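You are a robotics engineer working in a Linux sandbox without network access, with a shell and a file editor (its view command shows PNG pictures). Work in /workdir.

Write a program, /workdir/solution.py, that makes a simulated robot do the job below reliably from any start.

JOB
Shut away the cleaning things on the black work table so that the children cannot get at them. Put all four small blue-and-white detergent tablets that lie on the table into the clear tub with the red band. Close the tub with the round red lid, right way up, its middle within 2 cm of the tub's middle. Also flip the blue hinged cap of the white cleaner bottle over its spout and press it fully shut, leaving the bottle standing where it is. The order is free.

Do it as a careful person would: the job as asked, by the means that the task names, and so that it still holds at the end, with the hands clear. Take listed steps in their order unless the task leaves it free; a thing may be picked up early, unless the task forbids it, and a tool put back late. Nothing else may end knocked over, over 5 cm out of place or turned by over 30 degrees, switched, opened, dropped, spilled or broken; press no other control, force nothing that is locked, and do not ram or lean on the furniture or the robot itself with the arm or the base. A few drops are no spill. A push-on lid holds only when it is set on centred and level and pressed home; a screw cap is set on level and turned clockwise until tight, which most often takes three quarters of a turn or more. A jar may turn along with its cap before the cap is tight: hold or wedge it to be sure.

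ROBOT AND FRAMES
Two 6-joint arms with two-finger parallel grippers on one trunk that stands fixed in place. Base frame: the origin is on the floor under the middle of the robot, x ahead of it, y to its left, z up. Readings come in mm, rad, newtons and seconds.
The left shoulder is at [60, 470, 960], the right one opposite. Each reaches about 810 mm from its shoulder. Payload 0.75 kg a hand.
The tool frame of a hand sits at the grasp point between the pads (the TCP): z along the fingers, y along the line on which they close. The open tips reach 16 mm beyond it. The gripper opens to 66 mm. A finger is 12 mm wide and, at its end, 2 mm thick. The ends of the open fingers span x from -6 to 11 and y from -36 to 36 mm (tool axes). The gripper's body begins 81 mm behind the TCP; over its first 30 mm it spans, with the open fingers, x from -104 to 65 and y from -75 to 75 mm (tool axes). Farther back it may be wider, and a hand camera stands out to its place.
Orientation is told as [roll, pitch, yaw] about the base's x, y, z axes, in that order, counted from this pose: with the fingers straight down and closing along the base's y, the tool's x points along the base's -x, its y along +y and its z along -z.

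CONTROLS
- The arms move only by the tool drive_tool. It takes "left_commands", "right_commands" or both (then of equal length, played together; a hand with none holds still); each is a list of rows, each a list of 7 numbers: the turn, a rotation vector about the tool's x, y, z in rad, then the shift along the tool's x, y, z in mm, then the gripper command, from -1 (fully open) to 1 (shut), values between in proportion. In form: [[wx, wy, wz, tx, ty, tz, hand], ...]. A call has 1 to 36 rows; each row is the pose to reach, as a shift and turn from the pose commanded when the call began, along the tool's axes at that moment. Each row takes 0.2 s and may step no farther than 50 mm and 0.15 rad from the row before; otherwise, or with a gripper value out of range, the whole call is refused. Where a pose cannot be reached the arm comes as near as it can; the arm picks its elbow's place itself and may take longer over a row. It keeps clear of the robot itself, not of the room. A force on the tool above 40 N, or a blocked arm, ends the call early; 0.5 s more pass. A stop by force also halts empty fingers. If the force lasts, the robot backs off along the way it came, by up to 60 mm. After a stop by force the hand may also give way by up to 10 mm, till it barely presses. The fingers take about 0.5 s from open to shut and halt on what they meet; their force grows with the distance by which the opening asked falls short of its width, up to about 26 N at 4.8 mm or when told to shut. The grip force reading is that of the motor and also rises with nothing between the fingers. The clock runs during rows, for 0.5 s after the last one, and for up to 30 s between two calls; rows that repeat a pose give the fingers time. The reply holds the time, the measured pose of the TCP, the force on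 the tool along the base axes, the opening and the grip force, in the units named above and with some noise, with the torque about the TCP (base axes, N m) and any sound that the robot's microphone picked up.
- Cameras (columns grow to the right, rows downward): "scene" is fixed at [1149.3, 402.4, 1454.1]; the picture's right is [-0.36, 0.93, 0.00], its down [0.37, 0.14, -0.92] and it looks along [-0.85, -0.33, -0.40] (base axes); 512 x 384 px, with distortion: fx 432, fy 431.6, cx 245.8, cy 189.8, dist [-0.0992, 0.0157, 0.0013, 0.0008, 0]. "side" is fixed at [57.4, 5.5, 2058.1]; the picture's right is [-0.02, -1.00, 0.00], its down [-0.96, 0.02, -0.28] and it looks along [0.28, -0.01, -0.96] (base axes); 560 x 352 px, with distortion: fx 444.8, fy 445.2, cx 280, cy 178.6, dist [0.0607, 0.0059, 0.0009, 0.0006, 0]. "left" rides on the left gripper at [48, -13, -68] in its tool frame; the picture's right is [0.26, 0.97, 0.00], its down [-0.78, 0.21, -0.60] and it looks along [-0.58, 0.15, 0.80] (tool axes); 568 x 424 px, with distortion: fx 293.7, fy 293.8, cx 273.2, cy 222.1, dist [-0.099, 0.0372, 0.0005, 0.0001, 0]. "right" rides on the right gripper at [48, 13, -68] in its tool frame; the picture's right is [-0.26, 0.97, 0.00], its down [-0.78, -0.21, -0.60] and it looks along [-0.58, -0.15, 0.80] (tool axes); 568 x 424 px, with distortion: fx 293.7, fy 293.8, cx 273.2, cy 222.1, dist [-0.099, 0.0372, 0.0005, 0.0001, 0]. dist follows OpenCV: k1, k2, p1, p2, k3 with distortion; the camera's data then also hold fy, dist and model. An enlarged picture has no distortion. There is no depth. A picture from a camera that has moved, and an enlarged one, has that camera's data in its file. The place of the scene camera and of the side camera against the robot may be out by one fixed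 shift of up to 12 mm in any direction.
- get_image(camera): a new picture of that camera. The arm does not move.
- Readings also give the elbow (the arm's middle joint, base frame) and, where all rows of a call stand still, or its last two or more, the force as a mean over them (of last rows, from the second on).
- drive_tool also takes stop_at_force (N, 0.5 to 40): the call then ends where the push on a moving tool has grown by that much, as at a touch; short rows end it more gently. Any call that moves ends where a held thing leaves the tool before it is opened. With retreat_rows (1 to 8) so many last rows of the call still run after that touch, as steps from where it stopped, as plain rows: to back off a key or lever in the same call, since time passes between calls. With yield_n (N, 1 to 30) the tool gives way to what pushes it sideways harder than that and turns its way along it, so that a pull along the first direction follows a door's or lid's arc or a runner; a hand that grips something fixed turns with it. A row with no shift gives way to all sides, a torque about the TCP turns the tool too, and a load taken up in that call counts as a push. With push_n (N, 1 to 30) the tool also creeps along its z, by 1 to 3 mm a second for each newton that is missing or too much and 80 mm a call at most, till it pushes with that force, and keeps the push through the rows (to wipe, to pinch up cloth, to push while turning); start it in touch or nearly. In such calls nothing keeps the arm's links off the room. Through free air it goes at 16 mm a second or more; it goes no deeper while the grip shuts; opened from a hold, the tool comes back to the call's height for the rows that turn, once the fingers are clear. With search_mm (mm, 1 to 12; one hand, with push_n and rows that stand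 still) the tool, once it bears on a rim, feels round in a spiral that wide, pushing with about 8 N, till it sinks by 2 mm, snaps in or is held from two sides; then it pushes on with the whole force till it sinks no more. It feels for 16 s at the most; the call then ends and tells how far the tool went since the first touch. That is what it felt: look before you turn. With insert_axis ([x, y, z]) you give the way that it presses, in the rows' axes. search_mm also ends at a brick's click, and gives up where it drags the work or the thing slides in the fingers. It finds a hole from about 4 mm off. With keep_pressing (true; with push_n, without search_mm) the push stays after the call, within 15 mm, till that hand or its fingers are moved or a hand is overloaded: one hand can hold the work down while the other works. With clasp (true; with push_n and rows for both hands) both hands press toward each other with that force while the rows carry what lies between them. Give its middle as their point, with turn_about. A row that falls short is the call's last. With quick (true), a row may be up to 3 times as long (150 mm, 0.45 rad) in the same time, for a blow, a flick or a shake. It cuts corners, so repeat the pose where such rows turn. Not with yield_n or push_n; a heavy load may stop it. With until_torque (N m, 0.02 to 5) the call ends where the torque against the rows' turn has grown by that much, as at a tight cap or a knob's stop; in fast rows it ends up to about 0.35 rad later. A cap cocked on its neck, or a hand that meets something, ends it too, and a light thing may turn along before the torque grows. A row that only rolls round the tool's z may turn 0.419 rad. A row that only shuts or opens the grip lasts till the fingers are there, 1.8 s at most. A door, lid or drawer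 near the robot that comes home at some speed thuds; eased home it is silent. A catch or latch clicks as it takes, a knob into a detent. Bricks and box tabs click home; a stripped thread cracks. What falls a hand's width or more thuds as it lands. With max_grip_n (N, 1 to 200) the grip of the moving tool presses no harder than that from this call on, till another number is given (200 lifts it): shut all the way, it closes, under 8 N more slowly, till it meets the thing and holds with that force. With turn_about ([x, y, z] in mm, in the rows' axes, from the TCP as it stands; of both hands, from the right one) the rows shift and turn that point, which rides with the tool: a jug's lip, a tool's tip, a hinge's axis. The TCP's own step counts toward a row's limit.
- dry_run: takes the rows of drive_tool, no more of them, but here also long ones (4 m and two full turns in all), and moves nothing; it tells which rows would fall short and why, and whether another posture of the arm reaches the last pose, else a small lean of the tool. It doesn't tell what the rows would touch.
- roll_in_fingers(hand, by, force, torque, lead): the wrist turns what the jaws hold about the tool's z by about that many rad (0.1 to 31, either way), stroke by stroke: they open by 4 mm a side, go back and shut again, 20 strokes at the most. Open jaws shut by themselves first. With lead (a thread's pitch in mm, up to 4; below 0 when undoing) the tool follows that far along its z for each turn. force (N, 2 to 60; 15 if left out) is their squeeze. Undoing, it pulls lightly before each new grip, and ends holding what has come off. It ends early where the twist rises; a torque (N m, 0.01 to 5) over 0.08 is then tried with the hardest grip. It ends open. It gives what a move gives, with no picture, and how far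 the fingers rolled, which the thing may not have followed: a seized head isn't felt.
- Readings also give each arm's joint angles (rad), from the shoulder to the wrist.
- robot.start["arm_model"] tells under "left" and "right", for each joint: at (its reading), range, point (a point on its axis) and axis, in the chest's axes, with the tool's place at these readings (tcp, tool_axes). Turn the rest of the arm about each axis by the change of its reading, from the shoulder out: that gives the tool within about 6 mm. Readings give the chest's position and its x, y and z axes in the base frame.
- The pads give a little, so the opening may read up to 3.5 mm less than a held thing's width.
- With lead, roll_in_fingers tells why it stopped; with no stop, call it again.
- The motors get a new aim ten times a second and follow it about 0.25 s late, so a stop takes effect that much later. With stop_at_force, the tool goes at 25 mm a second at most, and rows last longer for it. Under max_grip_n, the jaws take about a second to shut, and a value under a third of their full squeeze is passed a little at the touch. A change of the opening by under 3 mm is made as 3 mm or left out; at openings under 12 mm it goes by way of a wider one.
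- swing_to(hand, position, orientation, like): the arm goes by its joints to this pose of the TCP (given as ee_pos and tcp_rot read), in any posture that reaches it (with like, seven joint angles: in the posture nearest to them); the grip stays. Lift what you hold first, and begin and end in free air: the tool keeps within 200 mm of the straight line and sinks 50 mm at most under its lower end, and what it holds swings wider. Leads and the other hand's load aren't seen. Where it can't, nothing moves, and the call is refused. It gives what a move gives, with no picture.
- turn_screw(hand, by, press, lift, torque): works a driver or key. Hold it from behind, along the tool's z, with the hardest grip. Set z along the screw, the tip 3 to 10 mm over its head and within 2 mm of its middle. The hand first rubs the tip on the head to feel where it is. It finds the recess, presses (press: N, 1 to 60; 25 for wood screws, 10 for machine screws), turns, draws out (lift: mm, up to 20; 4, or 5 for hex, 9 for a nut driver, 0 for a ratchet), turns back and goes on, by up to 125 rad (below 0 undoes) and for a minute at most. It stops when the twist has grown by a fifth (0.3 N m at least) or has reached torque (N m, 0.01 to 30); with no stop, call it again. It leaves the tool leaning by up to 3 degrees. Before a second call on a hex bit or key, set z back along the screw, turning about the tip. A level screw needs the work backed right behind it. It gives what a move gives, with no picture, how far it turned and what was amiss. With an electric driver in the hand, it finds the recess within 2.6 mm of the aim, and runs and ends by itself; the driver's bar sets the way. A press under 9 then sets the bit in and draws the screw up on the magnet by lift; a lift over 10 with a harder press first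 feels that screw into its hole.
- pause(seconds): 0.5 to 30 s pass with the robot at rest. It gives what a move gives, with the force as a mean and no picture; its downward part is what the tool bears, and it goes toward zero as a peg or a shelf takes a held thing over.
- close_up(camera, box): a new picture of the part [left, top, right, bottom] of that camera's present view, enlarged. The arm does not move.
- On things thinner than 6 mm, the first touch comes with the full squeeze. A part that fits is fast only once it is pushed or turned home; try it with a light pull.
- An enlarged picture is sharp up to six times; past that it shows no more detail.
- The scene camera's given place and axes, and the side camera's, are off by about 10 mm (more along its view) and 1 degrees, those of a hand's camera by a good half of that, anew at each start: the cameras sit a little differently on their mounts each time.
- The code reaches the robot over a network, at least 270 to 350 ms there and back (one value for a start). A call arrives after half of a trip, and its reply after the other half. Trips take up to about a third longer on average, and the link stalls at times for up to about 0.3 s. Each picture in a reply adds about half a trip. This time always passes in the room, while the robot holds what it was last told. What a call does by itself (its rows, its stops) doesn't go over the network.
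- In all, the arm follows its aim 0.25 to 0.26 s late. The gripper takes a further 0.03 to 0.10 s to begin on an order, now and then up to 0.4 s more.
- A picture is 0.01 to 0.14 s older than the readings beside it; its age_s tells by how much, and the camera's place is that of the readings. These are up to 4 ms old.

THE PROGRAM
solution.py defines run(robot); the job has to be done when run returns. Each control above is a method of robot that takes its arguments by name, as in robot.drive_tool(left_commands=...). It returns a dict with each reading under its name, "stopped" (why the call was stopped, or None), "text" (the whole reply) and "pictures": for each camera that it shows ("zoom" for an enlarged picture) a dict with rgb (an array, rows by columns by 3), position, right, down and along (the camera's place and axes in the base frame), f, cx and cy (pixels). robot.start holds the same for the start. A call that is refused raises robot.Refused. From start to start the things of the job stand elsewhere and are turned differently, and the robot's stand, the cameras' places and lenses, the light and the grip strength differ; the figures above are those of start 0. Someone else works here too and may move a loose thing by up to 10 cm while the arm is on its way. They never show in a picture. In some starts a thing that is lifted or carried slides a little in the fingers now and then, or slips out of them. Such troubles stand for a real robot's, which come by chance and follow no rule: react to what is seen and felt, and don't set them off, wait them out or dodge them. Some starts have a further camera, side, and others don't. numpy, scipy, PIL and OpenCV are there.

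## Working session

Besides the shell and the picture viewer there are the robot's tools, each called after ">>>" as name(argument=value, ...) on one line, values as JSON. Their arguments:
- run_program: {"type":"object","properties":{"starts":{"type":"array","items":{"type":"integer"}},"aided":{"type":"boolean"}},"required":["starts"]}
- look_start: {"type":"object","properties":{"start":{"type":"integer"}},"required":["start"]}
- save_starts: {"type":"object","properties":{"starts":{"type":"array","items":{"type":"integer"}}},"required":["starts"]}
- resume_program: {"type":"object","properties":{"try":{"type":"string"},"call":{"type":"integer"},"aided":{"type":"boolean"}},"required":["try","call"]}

Start 0 reads:
time: 0.0
left_ee_pos: [300.6, 470.6, 1158.3]
left_tcp_rot: [0.0, 0.007, 0.0]
left_ft_force: [-0.5, 0.2, -0.9]
left_ft_torque: [0.02, -0.04, -0.03]
left_opening: 65.9
left_finger_force: 0.2
left_joint angles: [-0.002, -0.337, 0.0, 1.583, 0.0, 1.901, -0.003]
left_elbow: [17.0, 470.0, 1263.0]
right_ee_pos: [300.5, -470.0, 1158.6]
right_tcp_rot: [0.002, 0.005, 0.002]
right_ft_force: [0.2, 1.0, -0.1]
right_ft_torque: [0.04, 0.01, -0.02]
right_opening: 65.9
right_finger_force: 0.0
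right_joint angles: [0.0, -0.337, 0.0, 1.583, 0.002, 1.901, -0.003]
right_elbow: [17.0, -470.1, 1263.2]
chest position: [-0.2, -0.1, 959.9]
chest axes: [[1.0, 0.0, 0.0], [0.0, 1.0, 0.0], [0.0, 0.0, 1.0]]
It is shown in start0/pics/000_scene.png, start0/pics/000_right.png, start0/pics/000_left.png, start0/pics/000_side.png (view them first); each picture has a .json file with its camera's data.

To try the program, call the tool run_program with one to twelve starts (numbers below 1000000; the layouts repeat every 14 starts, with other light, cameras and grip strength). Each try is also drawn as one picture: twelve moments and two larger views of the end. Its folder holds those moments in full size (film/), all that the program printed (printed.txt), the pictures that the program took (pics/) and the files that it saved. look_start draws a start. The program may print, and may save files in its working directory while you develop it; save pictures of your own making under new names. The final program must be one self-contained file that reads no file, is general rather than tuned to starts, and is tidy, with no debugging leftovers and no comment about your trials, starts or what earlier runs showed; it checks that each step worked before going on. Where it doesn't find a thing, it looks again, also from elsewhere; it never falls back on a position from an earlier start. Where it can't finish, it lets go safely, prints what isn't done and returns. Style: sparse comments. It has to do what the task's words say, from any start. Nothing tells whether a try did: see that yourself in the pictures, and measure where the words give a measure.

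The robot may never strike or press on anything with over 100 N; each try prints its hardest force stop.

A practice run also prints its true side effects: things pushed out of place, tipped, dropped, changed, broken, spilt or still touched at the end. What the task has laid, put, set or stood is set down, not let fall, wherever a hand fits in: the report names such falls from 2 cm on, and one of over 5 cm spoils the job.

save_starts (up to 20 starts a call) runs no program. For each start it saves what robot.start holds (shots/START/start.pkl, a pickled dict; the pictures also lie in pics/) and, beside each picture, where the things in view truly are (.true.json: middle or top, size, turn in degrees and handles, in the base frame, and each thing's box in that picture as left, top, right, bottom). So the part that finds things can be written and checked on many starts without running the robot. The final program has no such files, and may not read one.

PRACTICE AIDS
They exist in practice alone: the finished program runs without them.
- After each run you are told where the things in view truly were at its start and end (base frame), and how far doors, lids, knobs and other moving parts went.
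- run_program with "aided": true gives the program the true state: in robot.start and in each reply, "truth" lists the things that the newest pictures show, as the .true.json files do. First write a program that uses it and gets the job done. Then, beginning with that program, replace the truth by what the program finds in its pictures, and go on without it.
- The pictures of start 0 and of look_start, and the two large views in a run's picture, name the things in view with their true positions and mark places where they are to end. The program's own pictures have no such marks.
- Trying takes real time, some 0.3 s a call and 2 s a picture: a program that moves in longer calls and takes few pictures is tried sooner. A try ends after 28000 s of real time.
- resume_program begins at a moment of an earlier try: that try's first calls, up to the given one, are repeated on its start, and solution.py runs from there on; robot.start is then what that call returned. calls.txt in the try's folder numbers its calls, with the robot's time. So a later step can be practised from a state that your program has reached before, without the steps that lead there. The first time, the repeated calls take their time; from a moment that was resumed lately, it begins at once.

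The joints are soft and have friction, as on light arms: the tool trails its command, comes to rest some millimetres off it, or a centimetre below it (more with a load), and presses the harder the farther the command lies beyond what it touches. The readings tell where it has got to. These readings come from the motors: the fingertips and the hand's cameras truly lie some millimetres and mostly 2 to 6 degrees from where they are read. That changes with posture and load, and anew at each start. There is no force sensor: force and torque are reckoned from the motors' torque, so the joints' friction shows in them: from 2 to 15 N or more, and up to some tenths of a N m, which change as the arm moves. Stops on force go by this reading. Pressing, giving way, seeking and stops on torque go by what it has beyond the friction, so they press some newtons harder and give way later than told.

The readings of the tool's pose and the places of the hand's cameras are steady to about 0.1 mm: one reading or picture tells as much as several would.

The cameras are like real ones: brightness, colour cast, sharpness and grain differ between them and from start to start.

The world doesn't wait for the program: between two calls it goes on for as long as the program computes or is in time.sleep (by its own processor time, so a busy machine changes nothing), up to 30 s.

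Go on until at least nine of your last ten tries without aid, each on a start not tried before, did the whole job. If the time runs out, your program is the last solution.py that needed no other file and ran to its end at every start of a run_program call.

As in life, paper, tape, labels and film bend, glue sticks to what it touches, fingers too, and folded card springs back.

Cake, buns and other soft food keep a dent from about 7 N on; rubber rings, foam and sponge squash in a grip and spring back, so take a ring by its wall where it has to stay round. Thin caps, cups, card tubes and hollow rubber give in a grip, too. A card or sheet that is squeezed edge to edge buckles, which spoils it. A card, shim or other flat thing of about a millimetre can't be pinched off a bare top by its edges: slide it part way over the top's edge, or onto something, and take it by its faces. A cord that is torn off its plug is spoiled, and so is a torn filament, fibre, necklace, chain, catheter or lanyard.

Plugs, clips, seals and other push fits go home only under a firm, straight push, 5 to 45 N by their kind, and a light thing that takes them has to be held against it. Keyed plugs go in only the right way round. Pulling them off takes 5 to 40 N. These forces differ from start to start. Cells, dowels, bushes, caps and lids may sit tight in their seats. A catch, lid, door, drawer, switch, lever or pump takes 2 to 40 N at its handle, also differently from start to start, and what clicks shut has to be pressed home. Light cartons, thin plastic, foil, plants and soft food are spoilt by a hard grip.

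```bash
cd /workdir; ls -laR . | head -50; for f in start0/pics/*.json; do echo $f; cat $f; echo; done; python3 -V; nproc; free -g
```

```text
.:
total 16
drwxr-xr-x  4 agent agent 4096 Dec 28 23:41 .
drwxr-xr-x 22 root  root  4096 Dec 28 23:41 ..
drwxr-xr-x  2 agent agent 4096 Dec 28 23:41 pics
drwxr-xr-x  3 agent agent 4096 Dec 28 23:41 start0

./pics:
total 8
drwxr-xr-x 2 agent agent 4096 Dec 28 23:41 .
drwxr-xr-x 4 agent agent 4096 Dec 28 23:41 ..

./start0:
total 12
drwxr-xr-x 3 agent agent 4096 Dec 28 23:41 .
drwxr-xr-x 4 agent agent 4096 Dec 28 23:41 ..
drwxr-xr-x 2 agent agent 4096 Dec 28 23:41 pics

./start0/pics:
total 1436
drwxr-xr-x 2 agent agent   4096 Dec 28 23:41 .
drwxr-xr-x 3 agent agent   4096 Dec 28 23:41 ..
-rw-r--r-- 1 agent agent    273 Jan  1  1970 000_left.json
-rw-r--r-- 1 agent agent 353862 Jan  1  1970 000_left.png
-rw-r--r-- 1 agent agent    276 Jan  1  1970 000_right.json
-rw-r--r-- 1 agent agent 410700 Jan  1  1970 000_right.png
-rw-r--r-- 1 agent agent    275 Jan  1  1970 000_scene.json
-rw-r--r-- 1 agent agent 342257 Jan  1  1970 000_scene.png
-rw-r--r-- 1 agent agent    270 Jan  1  1970 000_side.json
-rw-r--r-- 1 agent agent 328961 Jan  1  1970 000_side.png
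start0/pics/000_left.json
{"position": [252.2, 458.7, 1226.1], "right": [-0.2574, 0.9663, 0.0004], "down": [0.7788, 0.2072, 0.5921], "along": [0.5721, 0.1527, -0.8058], "f": 293.7, "cx": 273.2, "cy": 222.1, "fy": 293.8, "dist": [-0.099, 0.0372, 0.0005, 0.0001, 0], "model": "radial", "age_s": 0.081}
start0/pics/000_right.json
{"position": [252.7, -457.6, 1226.8], "right": [0.2525, 0.9676, -0.0008], "down": [0.7788, -0.2027, 0.5937], "along": [0.5743, -0.1505, -0.8047], "f": 293.7, "cx": 273.2, "cy": 222.1, "fy": 293.8, "dist": [-0.099, 0.0372, 0.0005, 0.0001, 0], "model": "radial", "age_s": 0.065}
start0/pics/000_scene.json
{"position": [1149.3, 402.4, 1454.1], "right": [-0.3612, 0.9325, 0.0], "down": [0.3727, 0.1443, -0.9167], "along": [-0.8548, -0.3311, -0.3996], "f": 432.0, "cx": 245.8, "cy": 189.8, "fy": 431.6, "dist": [-0.0992, 0.0157, 0.0013, 0.0008, 0], "model": "radial", "age_s": 0.071}
start0/pics/000_side.json
{"position": [57.4, 5.5, 2058.1], "right": [-0.0209, -0.9998, 0.0], "down": [-0.9597, 0.0201, -0.2804], "along": [0.2803, -0.0059, -0.9599], "f": 444.8, "cx": 280.0, "cy": 178.6, "fy": 445.2, "dist": [0.0607, 0.0059, 0.0009, 0.0006, 0], "model": "radial", "age_s": 0.09}
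Python 3.13.15
2
               total        used        free      shared  buff/cache   available
Mem:               3           0           3           0           0           3
Swap:              0           0           0
```

View /workdir/start0/pics/000_scene.png

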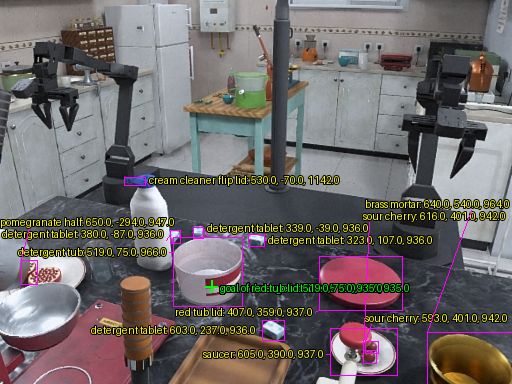

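View /workdir/start0/pics/000_side.png

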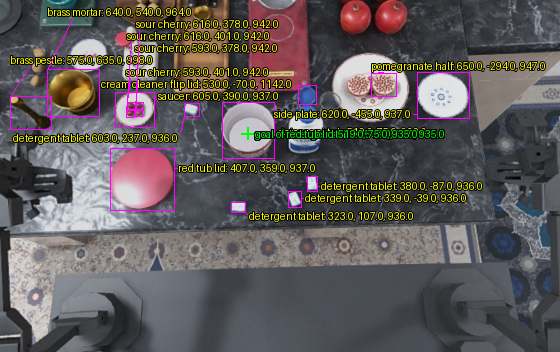

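View /workdir/start0/pics/000_left.png

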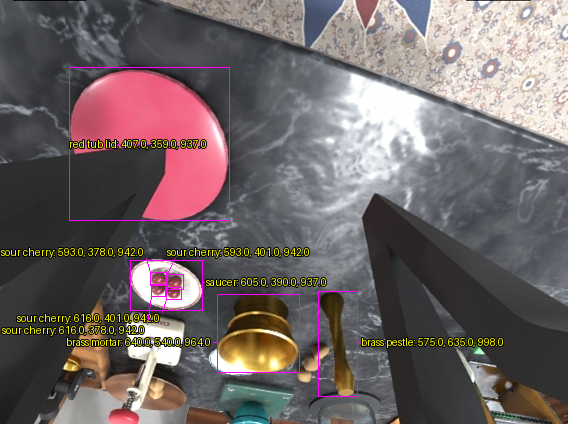

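View /workdir/start0/pics/000_right.png

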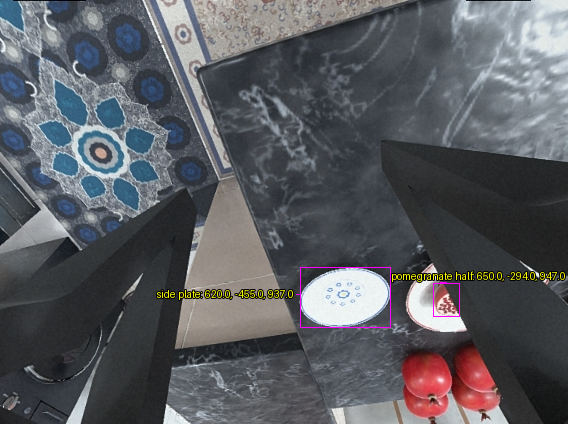

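>>> save_starts(starts=[0,1,2,3,4,5,6,7,8,9,10,11,12,13,14,15,16,17,18,19])

```text
shots/0: start.pkl, pics/000_scene.true.json, pics/000_right.true.json, pics/000_left.true.json, pics/000_side.true.json
shots/1: start.pkl, pics/000_scene.true.json, pics/000_right.true.json, pics/000_left.true.json, pics/000_side.true.json
shots/2: start.pkl, pics/000_scene.true.json, pics/000_right.true.json, pics/000_left.true.json, pics/000_side.true.json
shots/3: start.pkl, pics/000_scene.true.json, pics/000_right.true.json, pics/000_left.true.json, pics/000_side.true.json
shots/4: start.pkl, pics/000_scene.true.json, pics/000_right.true.json, pics/000_left.true.json, pics/000_side.true.json
shots/5: start.pkl, pics/000_scene.true.json, pics/000_right.true.json, pics/000_left.true.json, pics/000_side.true.json
shots/6: start.pkl, pics/000_scene.true.json, pics/000_right.true.json, pics/000_left.true.json, pics/000_side.true.json
shots/7: start.pkl, pics/000_scene.true.json, pics/000_right.true.json, pics/000_left.true.json, pics/000_side.true.json
shots/8: start.pkl, pics/000_scene.true.json, pics/000_right.true.json, pics/000_left.true.json, pics/000_side.true.json
shots/9: start.pkl, pics/000_scene.true.json, pics/000_right.true.json, pics/000_left.true.json, pics/000_side.true.json
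shots/10: start.pkl, pics/000_scene.true.json, pics/000_right.true.json, pics/000_left.true.json, pics/000_side.true.json
shots/11: start.pkl, pics/000_scene.true.json, pics/000_right.true.json, pics/000_left.true.json, pics/000_side.true.json
shots/12: start.pkl, pics/000_scene.true.json, pics/000_right.true.json, pics/000_left.true.json, pics/000_side.true.json
shots/13: start.pkl, pics/000_scene.true.json, pics/000_right.true.json, pics/000_left.true.json, pics/000_side.true.json
shots/14: start.pkl, pics/000_scene.true.json, pics/000_right.true.json, pics/000_left.true.json, pics/000_side.true.json
shots/15: start.pkl, pics/000_scene.true.json, pics/000_right.true.json, pics/000_left.true.json, pics/000_side.true.json
shots/16: start.pkl, pics/000_scene.true.json, pics/000_right.true.json, pics/000_left.true.json, pics/000_side.true.json
shots/17: start.pkl, pics/000_scene.true.json, pics/000_right.true.json, pics/000_left.true.json, pics/000_side.true.json
shots/18: start.pkl, pics/000_scene.true.json, pics/000_right.true.json, pics/000_left.true.json, pics/000_side.true.json
shots/19: start.pkl, pics/000_scene.true.json, pics/000_right.true.json, pics/000_left.true.json, pics/000_side.true.json
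```

```bash
cd /workdir; ls -R shots/0; cat shots/0/pics/000_scene.true.json; echo; python3 -c "
import pickle
d=pickle.load(open('shots/0/start.pkl','rb'))
for k,v in d.items():
    if k=='pictures':
        for c,p in v.items(): print(c,{a:(b.shape if a=='rgb' else b) for a,b in p.items()})
    else: print(k,repr(v))
"; pip list 2>/dev/null
```

```text
shots/0:
pics
start.pkl

shots/0/pics:
000_left.json
000_left.png
000_left.true.json
000_right.json
000_right.png
000_right.true.json
000_scene.json
000_scene.png
000_scene.true.json
000_side.json
000_side.png
000_side.true.json
{"time_s": 0.0, "things": [{"name": "detergent tablet", "centre": [339.0, -39.0, 936.0], "size": [34.0, 23.0, 16.0], "yaw": -159.0, "tilt": 0, "foot_top_z": [928.0, 944.0], "box": [193, 227, 203, 238]}, {"name": "detergent tub", "centre": [519.0, 75.0, 966.0], "size": [136.0, 136.0, 75.0], "yaw": -99.0, "tilt": 0, "foot_top_z": [928.0, 1003.0], "box": [173, 237, 242, 306]}, {"name": "detergent tablet", "centre": [323.0, 107.0, 936.0], "size": [34.0, 23.0, 16.0], "yaw": -94.0, "tilt": 0, "foot_top_z": [928.0, 944.0], "box": [248, 234, 264, 246]}, {"name": "detergent tablet", "centre": [603.0, 237.0, 936.0], "size": [34.0, 23.0, 16.0], "yaw": -112.0, "tilt": 0, "foot_top_z": [928.0, 944.0], "box": [262, 320, 284, 340]}, {"name": "detergent tablet", "centre": [380.0, -87.0, 936.0], "size": [34.0, 23.0, 16.0], "yaw": 4.0, "tilt": 0, "foot_top_z": [928.0, 944.0], "box": [170, 230, 180, 243]}, {"name": "red tub lid", "centre": [407.0, 359.0, 937.0], "size": [166.0, 166.0, 19.0], "yaw": 120.0, "tilt": 0, "foot_top_z": [928.0, 947.0], "handles": [[407.0, 359.0, 940.0]], "box": [319, 256, 402, 310]}, {"name": "cream cleaner flip lid", "centre": [530.0, -70.0, 1142.0], "handles": [[546.0, -70.0, 1155.0]],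 "moves": "turns", "axis": [0.0, 1.0, 0.0], "pivot": [510.0, -70.0, 1135.0], "now": 150.0, "shut_open": [0.0, 150.0], "box": [124, 177, 145, 185]}, {"name": "brass pestle", "centre": [575.0, 635.0, 998.0], "size": [38.0, 38.0, 140.0], "yaw": -90.0, "tilt": 0, "foot_top_z": [928.0, 1068.0]}, {"name": "sour cherry", "centre": [593.0, 401.0, 942.0], "size": [19.0, 19.0, 20.0], "yaw": -90.0, "tilt": 0, "foot_top_z": [932.0, 952.0], "box": [365, 341, 378, 353]}, {"name": "sour cherry", "centre": [593.0, 378.0, 942.0], "size": [19.0, 19.0, 20.0], "yaw": -90.0, "tilt": 0, "foot_top_z": [932.0, 952.0]}, {"name": "saucer", "centre": [605.0, 390.0, 937.0], "size": [104.0, 104.0, 19.0], "yaw": -90.0, "tilt": 0, "foot_top_z": [928.0, 947.0], "box": [330, 328, 397, 375]}, {"name": "sour cherry", "centre": [616.0, 401.0, 942.0], "size": [19.0, 19.0, 20.0], "yaw": -90.0, "tilt": 0, "foot_top_z": [932.0, 952.0], "box": [363, 350, 376, 363]}, {"name": "side plate", "centre": [620.0, -455.0, 937.0], "size": [136.0, 136.0, 19.0], "yaw": -90.0, "tilt": 0, "foot_top_z": [928.0, 947.0]}, {"name": "sour cherry", "centre": [616.0, 378.0, 942.0], "size": [19.0, 19.0, 20.0], "yaw": -90.0, "tilt": 0, "foot_top_z": [932.0, 952.0]}, {"name": "brass mortar", "centre": [640.0, 540.0, 964.0], "size": [116.0, 110.0, 72.0], "yaw": -90.0, "tilt": 0, "foot_top_z": [928.0, 1000.0], "box": [427, 332, 516, 394]}, {"name": "pomegranate half", "centre": [650.0, -294.0, 947.0], "size": [64.0, 64.0, 30.0], "yaw": -90.0, "tilt": 0, "foot_top_z": [932.0, 962.0], "box": [21, 260, 37, 284]}]}
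stopped None
text 'time: 0.0\nleft_ee_pos: [300.6, 470.6, 1158.3]\nleft_tcp_rot: [0.0, 0.007, 0.0]\nleft_ft_force: [-0.5, 0.2, -0.9]\nleft_ft_torque: [0.02, -0.04, -0.03]\nleft_opening: 65.9\nleft_finger_force: 0.2\nleft_joint angles: [-0.002, -0.337, 0.0, 1.583, 0.0, 1.901, -0.003]\nleft_elbow: [17.0, 470.0, 1263.0]\nright_ee_pos: [300.5, -470.0, 1158.6]\nright_tcp_rot: [0.002, 0.005, 0.002]\nright_ft_force: [0.2, 1.0, -0.1]\nright_ft_torque: [0.04, 0.01, -0.02]\nright_opening: 65.9\nright_finger_force: 0.0\nright_joint angles: [0.0, -0.337, 0.0, 1.583, 0.002, 1.901, -0.003]\nright_elbow: [17.0, -470.1, 1263.2]\nchest position: [-0.2, -0.1, 959.9]\nchest axes: [[1.0, 0.0, 0.0], [0.0, 1.0, 0.0], [0.0, 0.0, 1.0]]'
time 0.0
left_ee_pos [300.6, 470.6, 1158.3]
left_tcp_rot [0.0, 0.007, 0.0]
left_ft_force [-0.5, 0.2, -0.9]
left_ft_torque [0.02, -0.04, -0.03]
left_opening 65.9
left_finger_force 0.2
left_joint angles [-0.002, -0.337, 0.0, 1.583, 0.0, 1.901, -0.003]
left_elbow [17.0, 470.0, 1263.0]
right_ee_pos [300.5, -470.0, 1158.6]
right_tcp_rot [0.002, 0.005, 0.002]
right_ft_force [0.2, 1.0, -0.1]
right_ft_torque [0.04, 0.01, -0.02]
right_opening 65.9
right_finger_force 0.0
right_joint angles [0.0, -0.337, 0.0, 1.583, 0.002, 1.901, -0.003]
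right_elbow [17.0, -470.1, 1263.2]
chest position [-0.2, -0.1, 959.9]
chest axes [[1.0, 0.0, 0.0], [0.0, 1.0, 0.0], [0.0, 0.0, 1.0]]
scene {'position': array([1149.3,  402.4, 1454.1]), 'right': array([-0.3612,  0.9325,  0.    ]), 'down': array([ 0.3727,  0.1443, -0.9167]), 'along': array([-0.8548, -0.3311, -0.3996]), 'f': 432.0, 'cx': 245.8, 'cy': 189.8, 'fy': 431.6, 'dist': array([-0.0992,  0.0157,  0.0013,  0.0008,  0.    ]), 'model': 'radial', 'age_s': 0.071, 'rgb': (384, 512, 3)}
right {'position': array([ 252.7, -457.6, 1226.8]), 'right': array([ 2.525e-01,  9.676e-01, -8.000e-04]), 'down': array([ 0.7788, -0.2027,  0.5937]), 'along': array([ 0.5743, -0.1505, -0.8047]), 'f': 293.7, 'cx': 273.2, 'cy': 222.1, 'fy': 293.8, 'dist': array([-0.099 ,  0.0372,  0.0005,  0.0001,  0.    ]), 'model': 'radial', 'age_s': 0.065, 'rgb': (424, 568, 3)}
left {'position': array([ 252.2,  458.7, 1226.1]), 'right': array([-2.574e-01,  9.663e-01,  4.000e-04]), 'down': array([0.7788, 0.2072, 0.5921]), 'along': array([ 0.5721,  0.1527, -0.8058]), 'f': 293.7, 'cx': 273.2, 'cy': 222.1, 'fy': 293.8, 'dist': array([-0.099 ,  0.0372,  0.0005,  0.0001,  0.    ]), 'model': 'radial', 'age_s': 0.081, 'rgb': (424, 568, 3)}
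side {'position': array([  57.4,    5.5, 2058.1]), 'right': array([-0.0209, -0.9998,  0.    ]), 'down': array([-0.9597,  0.0201, -0.2804]), 'along': array([ 0.2803, -0.0059, -0.9599]), 'f': 444.8, 'cx': 280.0, 'cy': 178.6, 'fy': 445.2, 'dist': array([0.0607, 0.0059, 0.0009, 0.0006, 0.    ]), 'model': 'radial', 'age_s': 0.09, 'rgb': (352, 560, 3)}
arm_model {'left': {'at': [-0.00209, -0.33598, 0.0, 1.58389, 0.00035, 1.90066, -0.00332], 'range': [[-3.05433, 3.05433], [-1.81514, 1.22173], [0.0, 0.0], [0.03491, 3.10669], [-3.05433, 3.05433], [-1.8326, 2.19911], [-3.05433, 3.05433]], 'point': [[60.0, 470.0, -48.0], [60.0, 470.0, 0.0], [60.0, 470.0, 0.0], [17.3, 469.9, 302.9], [207.0, 470.3, 366.3], [301.8, 470.5, 398.1], [301.1, 470.5, 293.3]], 'axis': [[0.0, 0.0, -1.0], [-0.0021, 1.0, 0.0], [0.0, 0.0, 0.0], [-0.0021, 1.0, 0.0], [-0.9483, -0.002, -0.3174], [-0.002, 1.0, -0.0003], [0.0069, 0.0003, 1.0]], 'slides': [False, False, False, False, False, False, False], 'tcp': [300.5, 470.5, 198.3], 'tool_axes': [[-1.0, 0.0005, 0.0061], [0.0005, 1.0, -0.0003], [-0.0061, -0.0003, -1.0]]}, 'right': {'at': [-0.0007, -0.33667, 0.0, 1.58371, 0.0014, 1.89979, -0.00262], 'range': [[-3.05433, 3.05433], [-1.81514, 1.22173], [0.0, 0.0], [0.03491, 3.10669], [-3.05433, 3.05433], [-1.8326, 2.19911], [-3.05433, 3.05433]], 'point': [[60.0, -470.0, -48.1], [60.0, -470.0, 0.0], [60.0, -470.0, 0.0], [17.1, -470.0, 302.8], [206.7, -470.1, 366.5], [301.5, -470.2, 398.3], [301.0, -470.1, 293.5]], 'axis': [[0.0, 0.0, 1.0], [0.0008, 1.0, 0.0], [0.0, 0.0, 0.0], [0.0008, 1.0, 0.0], [0.948, -0.0007, 0.3181], [0.0003, 1.0, 0.0013], [-0.0052, 0.0013, -1.0]], 'slides': [False, False, False, False, False, False, False], 'tcp': [300.5, -469.9, 198.5], 'tool_axes': [[-1.0, -0.0015, 0.0044], [-0.0015, 1.0, 0.0013],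 [-0.0045, 0.0013, -1.0]]}}
```

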